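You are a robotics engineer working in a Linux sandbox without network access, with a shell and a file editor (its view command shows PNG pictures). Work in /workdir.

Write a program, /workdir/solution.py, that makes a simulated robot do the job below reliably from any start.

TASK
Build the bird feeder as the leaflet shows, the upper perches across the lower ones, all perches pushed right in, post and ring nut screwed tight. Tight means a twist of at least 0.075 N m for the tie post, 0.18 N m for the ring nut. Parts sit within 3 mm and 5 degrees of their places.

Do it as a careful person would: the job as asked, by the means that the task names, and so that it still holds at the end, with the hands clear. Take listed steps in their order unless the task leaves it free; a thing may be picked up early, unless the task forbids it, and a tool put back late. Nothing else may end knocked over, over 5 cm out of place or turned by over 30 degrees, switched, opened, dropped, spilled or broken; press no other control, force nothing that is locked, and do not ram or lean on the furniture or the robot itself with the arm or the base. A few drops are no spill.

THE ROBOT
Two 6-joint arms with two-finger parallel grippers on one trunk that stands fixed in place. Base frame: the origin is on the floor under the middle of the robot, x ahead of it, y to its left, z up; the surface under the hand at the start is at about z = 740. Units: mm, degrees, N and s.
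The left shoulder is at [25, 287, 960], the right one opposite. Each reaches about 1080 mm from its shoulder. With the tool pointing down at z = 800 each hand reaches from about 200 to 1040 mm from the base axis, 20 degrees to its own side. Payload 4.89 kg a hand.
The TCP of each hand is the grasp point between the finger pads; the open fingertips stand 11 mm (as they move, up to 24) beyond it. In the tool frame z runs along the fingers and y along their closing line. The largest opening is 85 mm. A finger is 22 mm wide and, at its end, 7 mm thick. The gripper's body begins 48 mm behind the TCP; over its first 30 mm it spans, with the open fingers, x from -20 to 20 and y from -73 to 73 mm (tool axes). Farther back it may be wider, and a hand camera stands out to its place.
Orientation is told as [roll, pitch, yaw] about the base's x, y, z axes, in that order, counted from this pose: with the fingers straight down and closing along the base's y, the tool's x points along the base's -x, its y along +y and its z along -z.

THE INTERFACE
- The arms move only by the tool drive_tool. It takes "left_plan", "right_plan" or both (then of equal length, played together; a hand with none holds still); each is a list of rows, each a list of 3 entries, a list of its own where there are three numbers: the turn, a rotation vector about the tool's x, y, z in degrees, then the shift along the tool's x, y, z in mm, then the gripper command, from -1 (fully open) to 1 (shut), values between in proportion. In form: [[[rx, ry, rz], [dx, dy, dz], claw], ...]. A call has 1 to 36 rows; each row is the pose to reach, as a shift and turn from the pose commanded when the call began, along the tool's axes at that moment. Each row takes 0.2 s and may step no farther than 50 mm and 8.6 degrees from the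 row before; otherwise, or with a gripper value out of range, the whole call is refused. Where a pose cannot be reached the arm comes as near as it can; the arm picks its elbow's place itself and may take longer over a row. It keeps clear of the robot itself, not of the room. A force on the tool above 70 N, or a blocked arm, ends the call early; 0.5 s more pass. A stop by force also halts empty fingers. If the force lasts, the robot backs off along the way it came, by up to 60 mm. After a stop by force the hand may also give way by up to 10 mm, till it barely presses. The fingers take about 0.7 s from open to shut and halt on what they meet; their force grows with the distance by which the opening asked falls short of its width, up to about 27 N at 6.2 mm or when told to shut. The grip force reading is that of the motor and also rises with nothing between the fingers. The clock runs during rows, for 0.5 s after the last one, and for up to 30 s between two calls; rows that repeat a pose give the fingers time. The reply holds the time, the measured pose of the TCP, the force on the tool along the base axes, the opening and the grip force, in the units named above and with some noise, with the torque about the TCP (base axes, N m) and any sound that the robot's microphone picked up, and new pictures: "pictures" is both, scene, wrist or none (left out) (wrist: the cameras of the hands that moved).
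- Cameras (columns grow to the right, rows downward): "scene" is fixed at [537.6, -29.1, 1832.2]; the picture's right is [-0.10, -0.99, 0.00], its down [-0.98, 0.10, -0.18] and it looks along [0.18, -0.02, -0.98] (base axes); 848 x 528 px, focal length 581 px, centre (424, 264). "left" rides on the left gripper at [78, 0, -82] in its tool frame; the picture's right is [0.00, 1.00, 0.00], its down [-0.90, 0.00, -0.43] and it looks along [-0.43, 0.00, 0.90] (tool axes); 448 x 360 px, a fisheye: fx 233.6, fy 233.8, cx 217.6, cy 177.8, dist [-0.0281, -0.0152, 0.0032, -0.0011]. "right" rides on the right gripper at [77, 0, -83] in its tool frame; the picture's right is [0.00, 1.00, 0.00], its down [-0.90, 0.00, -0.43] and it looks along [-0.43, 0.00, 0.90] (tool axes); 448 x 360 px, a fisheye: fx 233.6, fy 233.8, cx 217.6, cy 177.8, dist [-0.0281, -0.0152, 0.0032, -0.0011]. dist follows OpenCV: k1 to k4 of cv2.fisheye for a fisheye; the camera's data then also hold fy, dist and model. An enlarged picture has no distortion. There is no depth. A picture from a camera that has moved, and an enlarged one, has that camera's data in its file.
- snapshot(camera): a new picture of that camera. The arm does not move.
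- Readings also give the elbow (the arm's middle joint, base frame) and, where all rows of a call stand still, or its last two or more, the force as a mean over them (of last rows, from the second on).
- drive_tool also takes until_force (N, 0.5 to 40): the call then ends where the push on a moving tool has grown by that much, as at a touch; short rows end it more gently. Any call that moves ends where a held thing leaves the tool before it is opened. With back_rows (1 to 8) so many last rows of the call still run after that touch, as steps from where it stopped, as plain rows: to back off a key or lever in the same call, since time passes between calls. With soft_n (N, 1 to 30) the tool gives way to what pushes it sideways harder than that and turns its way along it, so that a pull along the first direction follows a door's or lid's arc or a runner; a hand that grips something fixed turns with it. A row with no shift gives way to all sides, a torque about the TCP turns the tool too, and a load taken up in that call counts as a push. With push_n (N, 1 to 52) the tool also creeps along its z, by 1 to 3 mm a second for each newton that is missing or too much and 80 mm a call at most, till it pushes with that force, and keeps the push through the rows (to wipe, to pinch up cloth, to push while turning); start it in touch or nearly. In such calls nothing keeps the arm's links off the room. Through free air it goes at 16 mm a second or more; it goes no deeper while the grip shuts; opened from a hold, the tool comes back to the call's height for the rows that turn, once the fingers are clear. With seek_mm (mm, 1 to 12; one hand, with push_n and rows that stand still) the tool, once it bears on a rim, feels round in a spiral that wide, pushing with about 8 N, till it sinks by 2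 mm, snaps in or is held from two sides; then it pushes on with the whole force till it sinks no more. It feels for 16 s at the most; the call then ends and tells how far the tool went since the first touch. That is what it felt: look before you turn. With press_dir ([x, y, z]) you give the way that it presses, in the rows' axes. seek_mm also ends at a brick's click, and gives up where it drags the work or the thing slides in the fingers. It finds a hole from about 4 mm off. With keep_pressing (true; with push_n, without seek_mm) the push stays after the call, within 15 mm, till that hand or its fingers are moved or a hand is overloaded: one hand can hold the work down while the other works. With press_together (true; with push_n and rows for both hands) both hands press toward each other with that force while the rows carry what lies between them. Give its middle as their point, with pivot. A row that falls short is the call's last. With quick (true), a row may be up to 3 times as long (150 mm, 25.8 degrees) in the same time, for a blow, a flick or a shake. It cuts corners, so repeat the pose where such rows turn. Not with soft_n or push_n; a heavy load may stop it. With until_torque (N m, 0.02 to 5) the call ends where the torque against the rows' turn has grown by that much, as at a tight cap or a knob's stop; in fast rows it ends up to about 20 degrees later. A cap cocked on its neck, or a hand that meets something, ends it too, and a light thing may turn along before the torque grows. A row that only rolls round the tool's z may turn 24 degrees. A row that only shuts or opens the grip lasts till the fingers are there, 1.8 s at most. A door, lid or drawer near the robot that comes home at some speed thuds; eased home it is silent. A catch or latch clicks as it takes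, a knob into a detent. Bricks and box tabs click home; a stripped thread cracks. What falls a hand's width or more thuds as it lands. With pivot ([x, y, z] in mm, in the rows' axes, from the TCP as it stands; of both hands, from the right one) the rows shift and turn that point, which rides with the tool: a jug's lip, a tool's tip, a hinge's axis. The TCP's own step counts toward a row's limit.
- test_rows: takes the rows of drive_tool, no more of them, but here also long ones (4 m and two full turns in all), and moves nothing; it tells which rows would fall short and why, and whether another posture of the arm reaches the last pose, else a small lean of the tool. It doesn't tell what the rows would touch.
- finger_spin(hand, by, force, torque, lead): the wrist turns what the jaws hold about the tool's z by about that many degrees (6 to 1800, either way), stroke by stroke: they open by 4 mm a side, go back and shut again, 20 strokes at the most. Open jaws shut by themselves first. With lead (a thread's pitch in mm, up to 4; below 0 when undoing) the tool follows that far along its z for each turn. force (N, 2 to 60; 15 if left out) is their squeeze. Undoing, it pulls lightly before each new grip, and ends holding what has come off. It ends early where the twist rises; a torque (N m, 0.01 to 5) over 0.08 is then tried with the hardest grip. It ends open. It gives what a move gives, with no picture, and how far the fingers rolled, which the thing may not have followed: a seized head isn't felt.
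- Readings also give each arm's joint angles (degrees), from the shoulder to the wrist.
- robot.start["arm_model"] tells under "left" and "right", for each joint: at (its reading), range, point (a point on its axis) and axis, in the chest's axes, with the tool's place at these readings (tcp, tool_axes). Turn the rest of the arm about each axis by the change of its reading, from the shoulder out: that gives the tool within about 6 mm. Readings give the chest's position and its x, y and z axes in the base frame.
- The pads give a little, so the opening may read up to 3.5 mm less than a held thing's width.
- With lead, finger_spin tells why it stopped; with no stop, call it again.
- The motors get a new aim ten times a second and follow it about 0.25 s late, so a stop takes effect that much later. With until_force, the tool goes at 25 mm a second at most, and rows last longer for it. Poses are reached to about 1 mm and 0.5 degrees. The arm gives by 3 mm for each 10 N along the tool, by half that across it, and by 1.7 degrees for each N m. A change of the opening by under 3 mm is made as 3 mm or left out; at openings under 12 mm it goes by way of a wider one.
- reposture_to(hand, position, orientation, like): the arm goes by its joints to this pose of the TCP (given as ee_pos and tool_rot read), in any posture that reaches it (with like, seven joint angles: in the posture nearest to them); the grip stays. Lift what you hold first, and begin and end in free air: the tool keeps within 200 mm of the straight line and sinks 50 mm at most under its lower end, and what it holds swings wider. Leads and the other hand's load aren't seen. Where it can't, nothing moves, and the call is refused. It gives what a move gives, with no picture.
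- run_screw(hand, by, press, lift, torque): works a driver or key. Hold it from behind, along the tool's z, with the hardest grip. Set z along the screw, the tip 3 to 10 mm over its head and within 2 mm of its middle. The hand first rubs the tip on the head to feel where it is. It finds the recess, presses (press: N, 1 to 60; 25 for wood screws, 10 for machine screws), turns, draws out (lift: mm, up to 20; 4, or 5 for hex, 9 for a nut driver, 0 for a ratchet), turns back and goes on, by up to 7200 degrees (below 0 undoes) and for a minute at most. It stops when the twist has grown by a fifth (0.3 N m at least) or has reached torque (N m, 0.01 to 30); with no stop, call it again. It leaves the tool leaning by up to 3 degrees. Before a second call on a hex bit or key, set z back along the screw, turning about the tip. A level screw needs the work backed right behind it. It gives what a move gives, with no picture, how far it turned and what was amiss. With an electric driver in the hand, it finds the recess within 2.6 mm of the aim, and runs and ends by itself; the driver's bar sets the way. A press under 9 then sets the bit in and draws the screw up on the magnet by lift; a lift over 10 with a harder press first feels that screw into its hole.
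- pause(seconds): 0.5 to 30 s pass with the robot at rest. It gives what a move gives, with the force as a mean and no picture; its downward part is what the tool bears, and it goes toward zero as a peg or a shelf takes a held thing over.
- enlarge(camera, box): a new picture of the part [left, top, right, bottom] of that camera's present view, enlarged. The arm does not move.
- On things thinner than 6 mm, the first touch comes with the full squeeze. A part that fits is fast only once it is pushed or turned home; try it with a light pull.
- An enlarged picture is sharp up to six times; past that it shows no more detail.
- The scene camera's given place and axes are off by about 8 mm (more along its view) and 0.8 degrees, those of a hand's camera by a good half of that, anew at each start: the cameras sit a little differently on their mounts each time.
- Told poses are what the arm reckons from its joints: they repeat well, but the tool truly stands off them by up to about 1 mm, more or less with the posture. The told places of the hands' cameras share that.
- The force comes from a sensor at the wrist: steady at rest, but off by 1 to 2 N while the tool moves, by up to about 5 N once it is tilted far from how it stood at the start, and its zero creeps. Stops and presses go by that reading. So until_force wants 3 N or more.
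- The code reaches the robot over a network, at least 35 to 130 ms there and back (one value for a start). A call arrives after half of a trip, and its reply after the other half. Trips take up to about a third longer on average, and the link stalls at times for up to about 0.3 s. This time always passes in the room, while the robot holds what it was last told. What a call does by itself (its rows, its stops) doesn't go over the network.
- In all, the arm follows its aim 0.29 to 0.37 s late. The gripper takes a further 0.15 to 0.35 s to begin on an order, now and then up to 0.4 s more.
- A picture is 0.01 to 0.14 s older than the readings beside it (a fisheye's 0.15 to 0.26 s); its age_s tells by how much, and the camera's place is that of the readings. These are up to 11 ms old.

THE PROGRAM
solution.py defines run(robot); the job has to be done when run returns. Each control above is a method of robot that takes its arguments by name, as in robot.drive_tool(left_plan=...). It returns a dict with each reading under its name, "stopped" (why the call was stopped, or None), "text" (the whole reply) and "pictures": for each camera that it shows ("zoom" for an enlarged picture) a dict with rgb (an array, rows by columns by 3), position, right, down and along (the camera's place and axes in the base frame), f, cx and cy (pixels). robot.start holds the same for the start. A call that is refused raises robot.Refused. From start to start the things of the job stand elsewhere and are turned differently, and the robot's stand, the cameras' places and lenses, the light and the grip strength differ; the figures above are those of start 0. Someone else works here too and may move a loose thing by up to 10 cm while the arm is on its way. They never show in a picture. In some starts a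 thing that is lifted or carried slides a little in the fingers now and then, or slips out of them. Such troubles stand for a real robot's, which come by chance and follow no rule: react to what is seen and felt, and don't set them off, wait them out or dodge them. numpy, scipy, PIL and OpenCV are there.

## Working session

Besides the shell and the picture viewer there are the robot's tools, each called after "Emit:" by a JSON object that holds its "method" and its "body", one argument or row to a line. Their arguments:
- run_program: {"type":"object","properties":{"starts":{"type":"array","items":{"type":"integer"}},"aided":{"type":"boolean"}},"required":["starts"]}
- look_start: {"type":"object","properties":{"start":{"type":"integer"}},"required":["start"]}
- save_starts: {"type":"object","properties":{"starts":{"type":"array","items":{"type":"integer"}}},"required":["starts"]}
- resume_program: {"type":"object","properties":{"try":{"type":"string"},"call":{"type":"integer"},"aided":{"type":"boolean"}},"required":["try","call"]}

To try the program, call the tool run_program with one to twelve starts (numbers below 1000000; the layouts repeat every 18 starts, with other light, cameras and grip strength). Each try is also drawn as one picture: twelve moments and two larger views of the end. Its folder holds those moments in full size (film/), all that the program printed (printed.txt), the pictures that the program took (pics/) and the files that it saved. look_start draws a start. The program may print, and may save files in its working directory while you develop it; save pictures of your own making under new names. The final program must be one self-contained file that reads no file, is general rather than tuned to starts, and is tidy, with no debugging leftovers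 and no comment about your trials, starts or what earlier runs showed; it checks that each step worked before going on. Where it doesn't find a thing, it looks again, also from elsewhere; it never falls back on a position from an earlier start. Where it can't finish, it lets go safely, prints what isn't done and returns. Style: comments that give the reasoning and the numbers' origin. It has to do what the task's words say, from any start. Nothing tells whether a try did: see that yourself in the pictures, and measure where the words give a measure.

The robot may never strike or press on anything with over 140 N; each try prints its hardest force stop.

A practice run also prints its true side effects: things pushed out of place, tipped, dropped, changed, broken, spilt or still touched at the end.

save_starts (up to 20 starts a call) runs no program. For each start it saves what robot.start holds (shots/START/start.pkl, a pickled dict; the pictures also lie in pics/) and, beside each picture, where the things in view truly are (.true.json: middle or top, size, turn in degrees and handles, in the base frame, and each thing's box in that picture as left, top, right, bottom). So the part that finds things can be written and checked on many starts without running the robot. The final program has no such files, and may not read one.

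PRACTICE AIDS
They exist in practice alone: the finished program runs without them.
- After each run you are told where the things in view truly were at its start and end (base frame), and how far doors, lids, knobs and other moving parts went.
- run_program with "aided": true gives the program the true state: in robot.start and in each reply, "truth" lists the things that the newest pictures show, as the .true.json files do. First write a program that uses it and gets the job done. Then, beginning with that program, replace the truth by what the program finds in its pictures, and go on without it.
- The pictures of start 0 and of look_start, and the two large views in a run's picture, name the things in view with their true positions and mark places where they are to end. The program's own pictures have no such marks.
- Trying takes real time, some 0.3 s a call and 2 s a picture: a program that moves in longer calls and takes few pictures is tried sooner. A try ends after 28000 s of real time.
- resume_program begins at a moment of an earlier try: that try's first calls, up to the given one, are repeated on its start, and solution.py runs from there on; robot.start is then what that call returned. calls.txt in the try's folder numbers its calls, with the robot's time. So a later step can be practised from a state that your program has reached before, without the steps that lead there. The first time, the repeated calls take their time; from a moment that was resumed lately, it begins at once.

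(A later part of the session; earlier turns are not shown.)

```bash
cd /workdir && cat src/a_geom.py src/b_parts.py
```

```text
import itertools
from functools import cached_property, lru_cache, partial

import cv2
import numpy as np
from scipy.optimize import least_squares
from scipy.sparse.csgraph import dijkstra
from scipy.spatial import ConvexHull, cKDTree
from scipy.spatial.transform import Rotation


class Trouble(Exception):
    """Something did not go as planned; the step is tried again after a new look."""


# ------------------------------------------------------------------ geometry
# Poses are 4x4 matrices; lengths are in mm and angles in degrees throughout.

X, Y, Z = np.eye(3)
norm = np.linalg.norm


def rot(vector):
    return cv2.Rodrigues(np.radians(np.asarray(vector, float)))[0]


def pose(R=np.eye(3), p=(0, 0, 0)):
    T = np.eye(4)
    T[:3, :3], T[:3, 3] = R, p
    return T


def turn(vector):
    return pose(rot(vector))


def shift(vector):
    return pose(p=vector)


def motion(d):
    """The pose that six numbers stand for: a shift, then a rotation vector."""
    return pose(rot(d[3:]), d[:3])


def six(T):
    return np.r_[T[:3, 3], Rotation.from_matrix(T[:3, :3]).as_rotvec(degrees=True)]


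def inv(T):
    return pose(T[:3, :3].T, -T[:3, :3].T @ T[:3, 3])


def about(frame, T):
    """The motion T, given in the axes of frame, as a motion in the axes that frame is given in."""
    return frame @ T @ inv(frame)


def apply(T, points):
    return np.asarray(points, float) @ T[:3, :3].T + T[:3, 3]


def unit(v):
    return v / np.maximum(norm(v, axis=-1, keepdims=True), 1e-9)


def angle(a, b):
    return float(np.degrees(np.arccos(np.clip(unit(a) @ unit(b), -1, 1))))


def block(xs, ys, zs):
    return np.array(list(itertools.product(xs, ys, zs)), float)


def prism(outline, axis, ends):
    return np.array([np.insert(np.array(p, float), axis, end) for p in outline for end in ends])


def mirrored(solids, axis):
    return solids + [s * (1 - 2 * np.eye(3)[axis]) for s in solids]


def four_sides(solids):
    return [s @ rot(Z * a).T for a in (0, 90, 180, 270) for s in solids]


def circle(centre, axis, radius, n):
    """n points of a circle, and its direction at each."""
    u = np.roll(axis, 1)
    v = np.cross(axis, u)
    a = (np.arange(n)[:, None] + .5) * 2 * np.pi / n
    return centre + radius * (np.cos(a) * u + np.sin(a) * v), np.cos(a) * v - np.sin(a) * u


class Shape:
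    """A union of convex solids, with points along every line that a camera can see on it.

    solids: corner lists. turned: (axis, [(height, radius), ...]) profiles of round bodies.
    circles: (centre, axis, radius) of hole rims. hoop: (centre, axis, radius, wire radius).
    members: (shape, pose) of other shapes that are part of this one.
    step: spacing of the line points. clear: the far edges show through.
    """

    def __init__(self, solids=(), turned=(), circles=(), hoop=None, members=(), step=1.5, clear=False):
        self.solids, self.clear = list(solids), clear
        circles, lines = list(circles), []

        def add(points, directions, radius=0.0):
            # With a radius, the points lie on an axis and what shows is the outline beside it.
            for r in {radius, -radius}:
                lines.append(np.c_[points, np.broadcast_to(directions, points.shape), np.full(len(points), r)])

        for axis, profile in turned:
            circles += [(axis * h, axis, r) for h, r in profile]
            for (h0, r0), (h1, r1) in zip(profile, profile[1:]):
                if h1 > h0:
                    self.solids.append(np.vstack([circle(axis * h, axis, r, 16)[0] for h, r in ((h0, r0), (h1, r1))]))
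                if r0 == r1:
                    # Long sides get no more points than short ones, or the ends would not count.
                    add(np.linspace(h0, h1, min(int((h1 - h0) / step), 40) + 3)[1:-1, None] * axis, axis, r0)
        for centre, axis, radius in circles:
            add(*circle(centre, axis, radius, max(16, int(6.3 * radius / step))))
        if hoop:
            centre, axis, radius, wire = hoop
            points, directions = circle(centre, axis, radius, 48)
            add(points, directions, wire)
            for k in range(0, 48, 6):
                self.solids.append(np.vstack([p + .9 * wire * np.array([axis, -axis, unit(p - centre), unit(centre - p)])
                                              for p in points[[k - 6, k - 3, k]]]))
        for shape, T in members:
            self.solids += [apply(T, corners) for corners in shape.solids]
            lines.append(np.c_[apply(T, shape.points), shape.directions @ T[:3, :3].T, shape.radii][::3])
        planes = [ConvexHull(s).equations for s in self.solids]
        self.faces = [p[np.unique(p.round(4), axis=0, return_index=True)[1]] for p in planes]
        self.planes = np.vstack(self.faces)
        self.first = np.cumsum([0] + [len(f) for f in self.faces[:-1]])
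        for corners, faces in zip(solids, self.faces):
            for points, direction in self._creases(corners, faces, step):
                add(points, direction)
        lines = np.vstack(lines)
        key = np.c_[lines[:, :3], np.abs(lines[:, 3:6]), lines[:, 6]].round(1)
        lines = lines[np.sort(np.unique(key, axis=0, return_index=True)[1])]
        self.points, self.directions, self.radii = lines[:, :3], lines[:, 3:6], lines[:, 6]
        self.corners = np.vstack(self.solids)
        self.middle = (self.corners.min(0) + self.corners.max(0)) / 2
        self.radius = norm(self.corners - self.middle, axis=1).max()

    def _creases(self, corners, faces, step):
        """The edges of one solid, less the stretches that are buried in a neighbour or flush with it."""
        on = np.abs(corners @ faces[:, :3].T + faces[:, 3]) < 2e-3
        a = np.radians(np.arange(7, 360, 15))[:, None]
        for i, j in itertools.combinations(range(len(corners)), 2):
            along = corners[j] - corners[i]
            if (on[i] & on[j]).sum() >= 2 and norm(along) > step:
                n = round(norm(along) / step)
                points = corners[i] + (np.arange(n)[:, None] + .5) / n * along
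                u = faces[on[i] & on[j]][0, :3]
                probes = points[:, None] + .1 * (np.cos(a) * u + np.sin(a) * np.cross(unit(along), u))
                inside = (self.distance(probes.reshape(-1, 3)) < 0).reshape(n, -1).mean(1)
                yield points[(inside != .5) & (inside < .95)], unit(along)

    @cached_property
    def skin(self):
        """Points all over the surface, for clearance checks; closer together than a finger is thick."""
        gap = 3 if self.radius < 60 else 5
        found = [self.corners, self.points[self.radii == 0]]
        for corners, faces in zip(self.solids, self.faces):
            for plane in faces:
                flat = corners[np.abs(corners @ plane[:3] + plane[3]) < 2e-3]
                u = unit(flat[1] - flat[0])
                axes = np.array([u, np.cross(plane[:3], u)])
                spans = [np.linspace(c.min(), c.max(), int(np.ptp(c) / gap) + 2) for c in axes @ flat.T]
                points = np.array(list(itertools.product(*spans))) @ axes - plane[3] * plane[:3]
                found.append(points[(points @ faces[:, :3].T + faces[:, 3]).max(1) < 2e-3])
        points = np.vstack(found)
        points = points[self.distance(points) > -.2]
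        return points[np.unique(np.round(points / gap * 1.5), axis=0, return_index=True)[1]]

    def distance(self, points):
        return np.maximum.reduceat(points @ self.planes[:, :3].T + self.planes[:, 3], self.first, axis=1).min(1)

    def hides(self, points, eye):
        """Which of the points' lines of sight pass through the shape (shrunk a hair, to spare its own edges)."""
        normals = self.planes[:, :3].T.astype(np.float32)
        depth = points.astype(np.float32) @ normals + (self.planes[:, 3] + .12).astype(np.float32)
        slope = (eye - points).astype(np.float32) @ normals + np.float32(1e-9)
        t = -depth / slope
        enter = np.maximum.reduceat(np.where(slope < 0, t, 0), self.first, axis=1)
        leave = np.minimum.reduceat(np.where(slope > 0, t, 1), self.first, axis=1)
        return (np.maximum(enter, 0) < np.minimum(leave, 1)).any(1)

    def outline(self, eye, every=1):
        """The line points that show from the eye, with the lines' directions."""
        points, directions = self.points[::every], self.directions[::every]
        points = points + self.radii[::every, None] * unit(np.cross(directions, points - eye))
        seen = slice(None) if self.clear else ~self.hides(points, eye)
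        return points[seen], directions[seen]


# --------------------------------------------------------------------- parts
# The kit's sizes, as measured in the hand cameras' pictures (to about 0.2 mm).

def dish_shape():
    def wall(section):
        return np.array([(x, side * x, z) for x, z in section for side in (-1, 1)])

    rim = wall([(64.8, 3.8), (67, 15), (64, 15), (61.1, 3.8)])
    socket = wall([(28, 3.8), (28, 26), (25.9, 26), (25, 24.9), (25, 3.8)])
    floors = [block((-64.8, 64.8), (-64.8, 64.8), (0, 3.8)), block((-25, 25), (-25, 25), (3.8, 16))]
    return Shape(four_sides([rim, socket]) + floors, turned=[(Z, [(16, 2.9), (26.5, 2.9), (28, 2)])], step=2.5)


def collar_shape():
    """Slots and perch holes face +x and -x; the lips on the plain walls enter the dish or a tube."""
    lip = np.vstack([block((-24.7, 24.7), (21.55, 24.65), (3, 61)), block((-22.55, 22.55), (21.55, 23.65), (0, 64))])
    jamb = prism([(12, 8), (27.8, 8), (27.8, 56), (14, 56), (12, 54)], 0, (24, 28))
    plain = [block((-28, 28), (24.65, 27.8), (8, 56)), lip]
    slotted = mirrored([jamb], 1) + [block((24, 28), (-12, 12), (8, 28)), block((9, 24), (-10, 10), (8, 28))]
    return Shape(mirrored(plain, 1) + mirrored(slotted, 0), circles=[(Z * 18 + X * x, X, 5.5) for x in (-28, 28)])


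def port_shape():
    """The cheeks point along +x; the collar's wall runs in the groove between the two flanges."""
    flange = [(-13.2, -13.55), (13.2, -13.55), (15, -11.75), (15, 14), (-15, 14), (-15, -11.75)]
    cheek = prism([(-2.13, -13.55), (11.8, -13.55), (11.8, 6.4), (4.8, 14), (-2.13, 14)], 1, (10.4, 13))
    return Shape([prism(flange, 0, (-12, -9.4)), prism(flange, 0, (-4.93, -2.13)),
                  block((-9.4, -4.93), (-11.72, 11.72), (-13.55, 14)), block((-2.13, 11.8), (-13, 13), (-13.55, -11)),
                  block((9.2, 11.8), (-13, 13), (-13.55, -3.5))] + mirrored([cheek], 1),
                 circles=[(X * -2.13, X, 7)], step=1)


def roof_shape():
    slopes = np.vstack([block((-58, 58), (-58, 58), (7, 9)), block((-16, 16), (-16, 16), (24,))])
    return Shape([slopes, block((-24.6, 24.6), (-24.6, 24.6), (0, 7))], turned=[(Z, [(24, 13.8), (36, 13.8)])],
                 circles=[(Z * 36, Z, 3.4)], step=2)


def turns(axis, count):
    return [turn(axis * 360 * k / count) for k in range(count)]


class Kind:
    """One kind of part.

    alike: the turns that leave it as it is. ups: its directions that can point up when it lies loose, likeliest first.
    pinches: (closing direction, width, best place for the pads) of the ways to hold it.
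    """

    def __init__(self, name, count, colour, shape, alike, ups, pinches):
        self.name, self.count, self.colour, self.shape = name, count, colour, shape
        self.alike, self.ups, self.pinches = alike, ups, pinches


ROUND = 24  # a round part is planned as if it had this many sides
DISH = Kind("dish", 1, "green", dish_shape(), turns(Z, 4), [Z], [(Y, 56, Z * 18)])
COLLAR = Kind("collar", 2, "green", collar_shape(), turns(Z, 2), [Z, Y, X, -Z], [(Y, 55.6, Z * 36), (X, 56, Z * 36)])
ROOF = Kind("roof", 1, "green", roof_shape(), turns(Z, 4), [Z, -Z], [(Y, 27.6, Z * 31)])
PORT = Kind("port", 4, "yellow", port_shape(), turns(Z, 1), [Z, X, -X, Y, -Y, -Z],
            [(Y, 26, X * 5), (Y, 30, X * -7), (Z, 27.55, np.array([-5, 0, .22])), (X, 23.8, np.array([-.1, 0, -4]))])
TUBE = Kind("tube", 2, "any", Shape(four_sides([block((24.95, 28), (-28, 28), (0, 40))]), clear=True),
            turns(Z, 4), [Z, X], [(Y, 56, Z * 22)])
PERCH = Kind("perch", 4, "wood", Shape(turned=[(X, [(-37.5, 2.8), (-36, 4), (-20.7, 4), (-20.7, 6), (36, 6), (37.5, 4.7)])]),
             turns(X, ROUND), [Z], [(Y, 12, X * 9)])
POST = Kind("post", 1, "any", Shape(turned=[(Z, [(0, 6.5), (180, 6.5), (180, 2.9), (232.5, 2.9), (234, 2)])], step=1),
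            turns(Z, ROUND), [Z, X], [(Y, 13, Z * 105)])
WASHER = Kind("washer", 1, "black", Shape(turned=[(Z, [(0, 11), (9, 11)])], circles=[(Z * 9, Z, 4.9)], step=1),
              turns(Z, ROUND), [Z, X], [(Y, 22, Z * 5)])
# On its side the nut tips over onto its ring, the more the flatter that lies.
NUT_UPS = [rot(Z * roll) @ rot(Y * tip) @ X for roll, tip in ((0, 17), (22, 15), (-22, 15), (55, 5), (-55, 5), (90, 0))] + [Z]
NUT = Kind("ring nut", 1, "yellow", Shape(turned=[(Z, [(0, 12), (12.1, 12), (17, 3)])], circles=[(Z * 0, Z, 4.55)],
                                           hoop=(Z * 26.6, X, 10.35, 2.07), step=1),
           turns(Z, ROUND), NUT_UPS, [(Y, 24, Z * 6)])
LEAFLET = Kind("leaflet", 1, "white", Shape([prism([(0, 0), (2, 0), (152, 261), (150, 261)], 1, (-210, 210))], step=6),
               turns(Z, 1), [Z], [])
# What a perch and the post are presented in, each in the axes of its part.
CRADLE = Kind("rack", 0, "any", Shape([block((x - 4, x + 4), ys, zs) for x in (-12, 26) for ys, zs in (
    ((-21, 21), (-13, -6)), ((6, 9.6), (-6, -1)), ((-9.6, -6), (-6, -1)))]), [], [], [])
HOLDER = Kind("holder", 0, "any", Shape(turned=[(Z, [(0, 15.5), (20, 15.5)])]), [], [], [])
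# The post's ends hardly show, so it is found and measured by its foot, with the holder round it.
FOOT = Kind("foot", 1, "any", Shape(turned=[(Z, [(0, 15.5), (20, 15.5), (20, 6.5), (80, 6.5)])], circles=[(Z * 20, Z, 10)]),
            turns(Z, ROUND), [Z], [])
KINDS = [ROOF, COLLAR, PORT, NUT, PERCH, POST, WASHER, TUBE]
```

```bash
cd /workdir && cat src/e_plan.py
```

```text
# ------------------------------------------------------------------ planning

STANDOFF = 65  # this far ahead of the TCP a part is in the middle of the hand camera's picture
OPEN = 11  # the jaws open this much wider than what they take: 5 mm a side, several times the error of a look
TRANSIT = 835  # above the tallest loose part but the post, in case something lies where it was not seen


class Thing:
    """A part and where it is; measured tells that it was seen from nearby as it lies.

    home is its place in the dish's axes once it is built in, and done tells that it was checked there.
    """

    def __init__(self, kind, at):
        self.kind, self.pose, self.measured, self.home, self.done = kind, at, False, None, False

    @property
    def middle(self):
        return apply(self.pose, self.kind.shape.middle)

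    @property
    def lowest(self):
        return apply(self.pose, self.kind.shape.corners)[:, 2].min()

    @property
    def cloud(self):
        return apply(self.pose, self.kind.shape.skin)


def box_distance(points, boxes):
    """For each point, how far it is outside the nearest box (a little less near corners)."""
    points, low, high = np.ascontiguousarray(points.T), boxes[:, 0, :, None], boxes[:, 1, :, None]
    return np.maximum(low - points, points - high).max(1).min(0)


def hand_distance(points, tool, boxes):
    points = apply(inv(tool), points)
    points[:, 1] = np.abs(points[:, 1])
    return box_distance(points, boxes)


def swept(boxes):
    """The boxes as they come in along the tool's z from the standoff."""
    return boxes - np.array([Z * STANDOFF, Z * 0])


def box_corners(boxes):
    corners = boxes[:, np.indices((2, 2, 2)).reshape(3, 8).T, [0, 1, 2]].reshape(-1, 3)
    return np.vstack([corners, corners * [1, -1, 1]])


def arm_cloud(side, tool, gap):
    """Points all over an arm and its hand, for the other one to keep clear of."""
    points = [apply(tool, hand_shape(round(gap)).skin), apply(tool, block((37, 62, 87, 111), (-21, 0, 21), (-125, -97, -69)))]
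    q = joints_for(side, tool)
    if not np.isnan(q[0]):
        points.append((forward(side, q)[1][:, None] + BALL * unit(block(*[(-3, -1, 1, 3)] * 3))).reshape(-1, 3))
    return np.vstack(points)


class Room:
    """What an arm has to keep clear of: clouds of points, the table top, and what stands at its ends."""

    def __init__(self, clouds, table):
        self.points, self.table = np.vstack(clouds), table
        self.tree = cKDTree(self.points)
        cells, cell_of = np.unique(np.round(self.points / 20), axis=0, return_inverse=True)
        self.cells, self.cell_of = cells * 20, cell_of.ravel()

    def _nearest(self, distance, enough):
        # No point is more than 18 mm from the middle of its cell, so most cells need no closer look.
        return distance(self.points[(distance(self.cells) < enough + 18)[self.cell_of]]).min(initial=enough)

    def hand_slack(self, tool, boxes, enough):
        aside = self.table.off_ends(apply(tool, box_corners(boxes))).min() - 15  # the table's ends are known to about that
        return min(self._nearest(lambda points: hand_distance(points, tool, boxes), enough), aside)

    def load_slack(self, shape, at, enough):
        box = np.array([[shape.corners.min(0), shape.corners.max(0)]])
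        return self._nearest(lambda points: box_distance(apply(inv(at), points), box), enough)

    def arm_slack(self, balls, enough):
        apart = self.tree.query(balls, distance_upper_bound=BALL + enough)[0].min()
        return min(apart, balls[:, 2].min() - TRAY, self.table.off_ends(balls).min(), BALL + enough) - BALL


@lru_cache(None)
def grasps_of(kind):
    """Ways to hold a kind of part: the tool's poses in the part's axes, the widths, and how poor each hold is."""
    shape, found = kind.shape, []
    for closing, width, best in kind.pinches:
        u, tip = np.roll(closing, 1), fingertip(width)
        face = best + block(np.arange(-35, 36.0), np.arange(-35, 36.0), (0,)) @ np.array([u, np.cross(closing, u), closing])
        for side, depth in itertools.product((-1, 1), (-.45, .45)):
            face = face[shape.distance(face + closing * side * (width / 2 + depth)) * depth > 0]
        step = float(np.clip(np.sqrt(len(face)) / 8, 2, 6))
        offsets = list(itertools.product(np.arange(-4, 5) * step, np.arange(-30, 16, step)))
        # Nothing else of the part may come within 1.5 mm of the hand, on the way in or when it has shut.
        boxes = np.vstack([hand_boxes(width + 4, width + 4), swept(hand_boxes(width + OPEN, width + OPEN))]) + [[-1.5], [1.5]]
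        for degrees, roll in itertools.product(range(0, 360, 15), (1, -1)):
            along = rot(closing * degrees) @ u
            frame = pose(np.c_[np.cross(closing * roll, along), closing * roll, along], best)
            touch, choices = apply(inv(frame), face)[:, ::2], []
            for offset in offsets:
                on = touch - offset
                on = on[(np.abs(on[:, 0]) < 10) & (on[:, 1] < tip - 1) & (on[:, 1] > tip - 34)]
                if len(on) > min(.15 * len(face), 100):
                    x, z = on.mean(0)
                    # Good: a wide patch, near the best place, on the middle of the pad's front half.
                    choices.append((7 / np.sqrt(on.var(0).sum()) + 6 / np.sqrt(len(on)) + norm([x, z] + np.array(offset)) / 14
                                    + abs(x) / 8 + max(tip - z - 15, 0) / 8 + max(6 - tip + z, 0) / 2, offset))
            depths = set()
            for cost, (x, z) in sorted(choices):
                tool = frame @ shift([x, 0, z])
                key = (z, np.sign(x) if abs(x) > step else 0)
                if key not in depths and cost < min(choices)[0] + 2 and hand_distance(shape.skin, tool, boxes).min() > 0:
                    depths.add(key)
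                    found.append((tool, width, cost))
    return tuple(np.array(column) for column in zip(*found))


class Site:
    """A place where a hand is to hold a part.

    poses: the part's poses to choose from. way: motions that the held part goes through, the first being none.
    floor: how low a finger may go. extra(tools): a further cost, if any. bias: a cost for each of the poses.
    """

    def __init__(self, poses, way, room, floor=TRAY, extra=None, bias=0):
        self.poses, self.way, self.room = np.array(poses), np.array(way), room
        self.floor, self.extra, self.bias = floor, extra, bias

    def path(self, tools):
        return np.concatenate([(tools @ shift(-Z * STANDOFF))[..., None, :, :], self.way @ tools[..., None, :, :]], -3)

    def strain(self, side, tools, widths):
        """The part of the cost that can be had for all tool poses at once: reach, joint limits, height above the floor."""
        cost = np.full(tools.shape[:2], np.inf)
        for width in np.unique(widths):
            pick = (tools[..., 2, 2] < -.2) & (widths == width)[:, None]
            T = tools[pick]
            q = joints_for(side, self.path(T))
            heights = T[:, 2, :3] @ box_corners(hand_boxes(width, width + OPEN)).T + T[:, 2, 3:]
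            low = heights.min(1, initial=np.inf)
            c = (np.maximum(1 - np.minimum(q - LOWEST, HIGHEST - q) / 18, 0) ** 2).sum(2).max(1, initial=0) * 2
            c += np.maximum(TRAY + 2.5 - low, 0) / 2 + (1 + T[:, 2, 2]) ** 2 * 2 + np.abs(q[:, 1, 5]) / 600
            c += self.extra(T) if self.extra else 0
            smooth = np.abs(np.diff(q, axis=1)).max((1, 2), initial=0) < 100
            cost[pick] = np.where(smooth & (low > self.floor + 1), c, np.inf)
        return cost + self.bias

    def crowding(self, side, tool, width, least=1):
        """The rest of the cost: it rises as hand or arm come within 8 mm of anything, and they have to keep the least."""
        path = self.path(tool)
        empty, holding = swept(hand_boxes(width, width + OPEN)), hand_boxes(width, width)
        # The palm and the camera are known less well than the fingers, and move more when the tool turns.
        for boxes in (empty, holding):
            boxes[3:] += np.array([[-2], [2]]) * (1 + least)
        slack = self.room.arm_slack(forward(side, joints_for(side, path))[1].reshape(-1, 3), 30) / 3
        for k, T in enumerate(path[1:]):
            if slack > least:
                slack = min(slack, self.room.hand_slack(T, holding if k else empty, 8))
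        return (8 - min(slack, 8)) ** 2 / 12 if slack > least else np.inf


def choose(side, grasps, sites, limit=np.inf):
    """The grasp that suits all the sites best: (cost, width, tool pose at each site, number of the pose taken there).

    None if there is none under the limit. Clearances are slow to reckon, so only the front runner's are.
    """
    holds, widths, poor = grasps
    tools = [site.poses[None] @ holds[:, None] for site in sites]
    costs = [site.strain(side, T, widths) for site, T in zip(sites, tools)]
    done = [np.zeros(cost.shape, bool) for cost in costs]
    total = poor + sum(cost.min(1) for cost in costs)
    for _ in range(8000):
        g = total.argmin()
        if not total[g] < limit:
            break
        taken = [int(cost[g].argmin()) for cost in costs]
        open_ = [s for s, v in enumerate(taken) if not done[s][g, v]]
        if not open_:
            return float(total[g]), float(widths[g]), [T[g, v] for T, v in zip(tools, taken)], taken
        s, v = open_[0], taken[open_[0]]
        done[s][g, v] = True
        # A grasp is chosen with a mm to spare, so that it still serves when it has turned out a little otherwise.
        costs[s][g, v] += sites[s].crowding(side, tools[s][g, v], widths[g], int(len(holds) > 1))
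        total[g] = poor[g] + sum(cost[g].min() for cost in costs)
    return None


def handiness(side, grasps, site, poses):
    """For each pose in which a part might lie in the open, the cost of taking it from there to a site."""
    holds, widths, poor = grasps
    tools = site.poses[None] @ holds[:, None]
    strains = site.strain(side, tools, widths)
    costs = poor + strains.min(1)
    for g in np.flatnonzero(np.isfinite(costs)):
        costs[g] += site.crowding(side, tools[g, strains[g].argmin()], widths[g])
    best = np.argsort(costs)[:150]
    tools, lying = poses[None] @ holds[best, None], Site(poses, [np.eye(4)], None)
    strains = lying.strain(side, tools, widths[best])
    able = np.isfinite(strains)
    balls = forward(side, joints_for(side, lying.path(tools[able])))[1]
    strains[able] += np.where(np.minimum(balls[..., 2] - TRAY, site.room.table.off_ends(balls)).min((1, 2)) > BALL + 12, 0, np.inf)
    return (costs[best, None] + strains).min(0)


def route(arm, target, room, margin=25):
    """Poses from where an arm is to a target, by straight runs in joint space between a few trial postures.

    The way keeps margin mm from everything and stays above TRANSIT, except close to its ends. What the hand
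    carries stays over the table, where it can be picked up again if it slips; an empty hand stays off the trunk.
    """
    side, ends = arm.side, np.array([arm.tool, target])
    nearest = room.table.front + 20 - 12 * (25 - margin) if arm.load else 320
    q_ends = joints_for(side, ends)
    if np.isnan(q_ends[0, 0]):
        q_ends[0] = arm.joints
    if np.isnan(q_ends[1, 0]):
        raise Trouble(f"the {arm.name} arm does not reach where it should go")
    boxes = hand_boxes(arm.gap, arm.gap)
    corners = box_corners(boxes)
    if arm.load:
        corners = np.vstack([corners, apply(arm.hold, arm.load.kind.shape.corners)])

    def slack(tool, balls):
        points = apply(tool, corners)
        least = min(room.hand_slack(tool, boxes, margin), room.arm_slack(balls, margin), room.table.off_ends(points).min())
        if arm.load:
            least = min(least, room.load_slack(arm.load.kind.shape, tool @ arm.hold, margin))
        return np.array([least - margin, points[:, 2].min() - TRANSIT, tool[0, 3] - nearest])

    short = [np.minimum(slack(T, balls), 0) - 2 for T, balls in zip(*forward(side, q_ends))]

    def is_free(q):
        tool, balls = forward(side, q)
        away = [np.maximum(norm(tool[:3, 3] - T[:3, 3]) - np.array([35, 0, 0]), 0) for T in ends]
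        allowed = [np.minimum(s + np.array([.25, .5, .2]) * mm, 0) for s, mm in zip(short, away)]
        return (slack(tool, balls) >= np.minimum(*allowed)).all()

    def length(a, b):
        """In rows: joint speeds that keep the tool under 40 mm and 7 degrees a row."""
        return np.sqrt((((b - a) / [2.5, 3, 4, 7, 7, 7]) ** 2).sum(-1))

    def run(a, b, steps):
        return a + (b - a) * steps[:, None]

    random = np.random.default_rng(0)
    vias = [shift(Z * up - unit(np.r_[T[:2, 3] - PAN[:2] * [1, side], 0]) * back) @ T
            for T in ends for up in (0, 50, 110, 190, 280) for back in (0, 70, 150) if up or back]
    nodes = np.vstack([q_ends, joints_for(side, np.array(vias))])
    nodes = nodes[~np.isnan(nodes[:, 0])]
    checked = {}
    for extra in (0, 40, 120):
        a, b = nodes[random.integers(len(nodes), size=(2, extra))]
        blends = np.clip(a + (b - a) * random.random((extra, 6)) + random.normal(0, [4, 6, 8, 15, 15, 15], (extra, 6)), LOWEST, HIGHEST)
        nodes = np.vstack([nodes] + [q for q in blends if is_free(q)])
        graph = length(nodes[:, None], nodes) + 1
        while True:
            for (i, j), free in checked.items():
                if not free:
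                    graph[i, j] = graph[j, i] = np.inf
            distance, before = dijkstra(graph, indices=1, return_predecessors=True)
            if np.isinf(distance[0]):
                break
            chain = [0]
            while chain[-1] != 1:
                chain.append(int(before[chain[-1]]))
            for i, j in zip(chain, chain[1:]):
                if (i, j) not in checked:
                    steps = np.linspace(0, 1, int(2.5 * graph[i, j]) + 2)[1:]
                    checked[i, j] = all(is_free(q) for q in random.permutation(run(nodes[i], nodes[j], steps)))
                if not checked[i, j]:
                    break
            else:
                return rows_along(side, nodes[chain], ends)
    if margin > 10:
        return route(arm, target, room, margin - 8)
    raise Trouble(f"there is no free way for the {arm.name} arm")


def rows_along(side, postures, ends):
    """Tool poses, a row apart, along straight runs between postures; they slow down at each corner."""
    poses = []
    for a, b in zip(postures, postures[1:]):
        fine = forward(side, np.linspace(a, b, 30))[0]
        steps = np.abs([norm(six(inv(A) @ B).reshape(2, 3), axis=1) for A, B in zip(fine, fine[1:])]) / [40, 7]
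        poses += list(forward(side, a + (b - a) * eased(steps.max() * 29)[:, None])[0])
    return poses[:-1] + [ends[1]]
```

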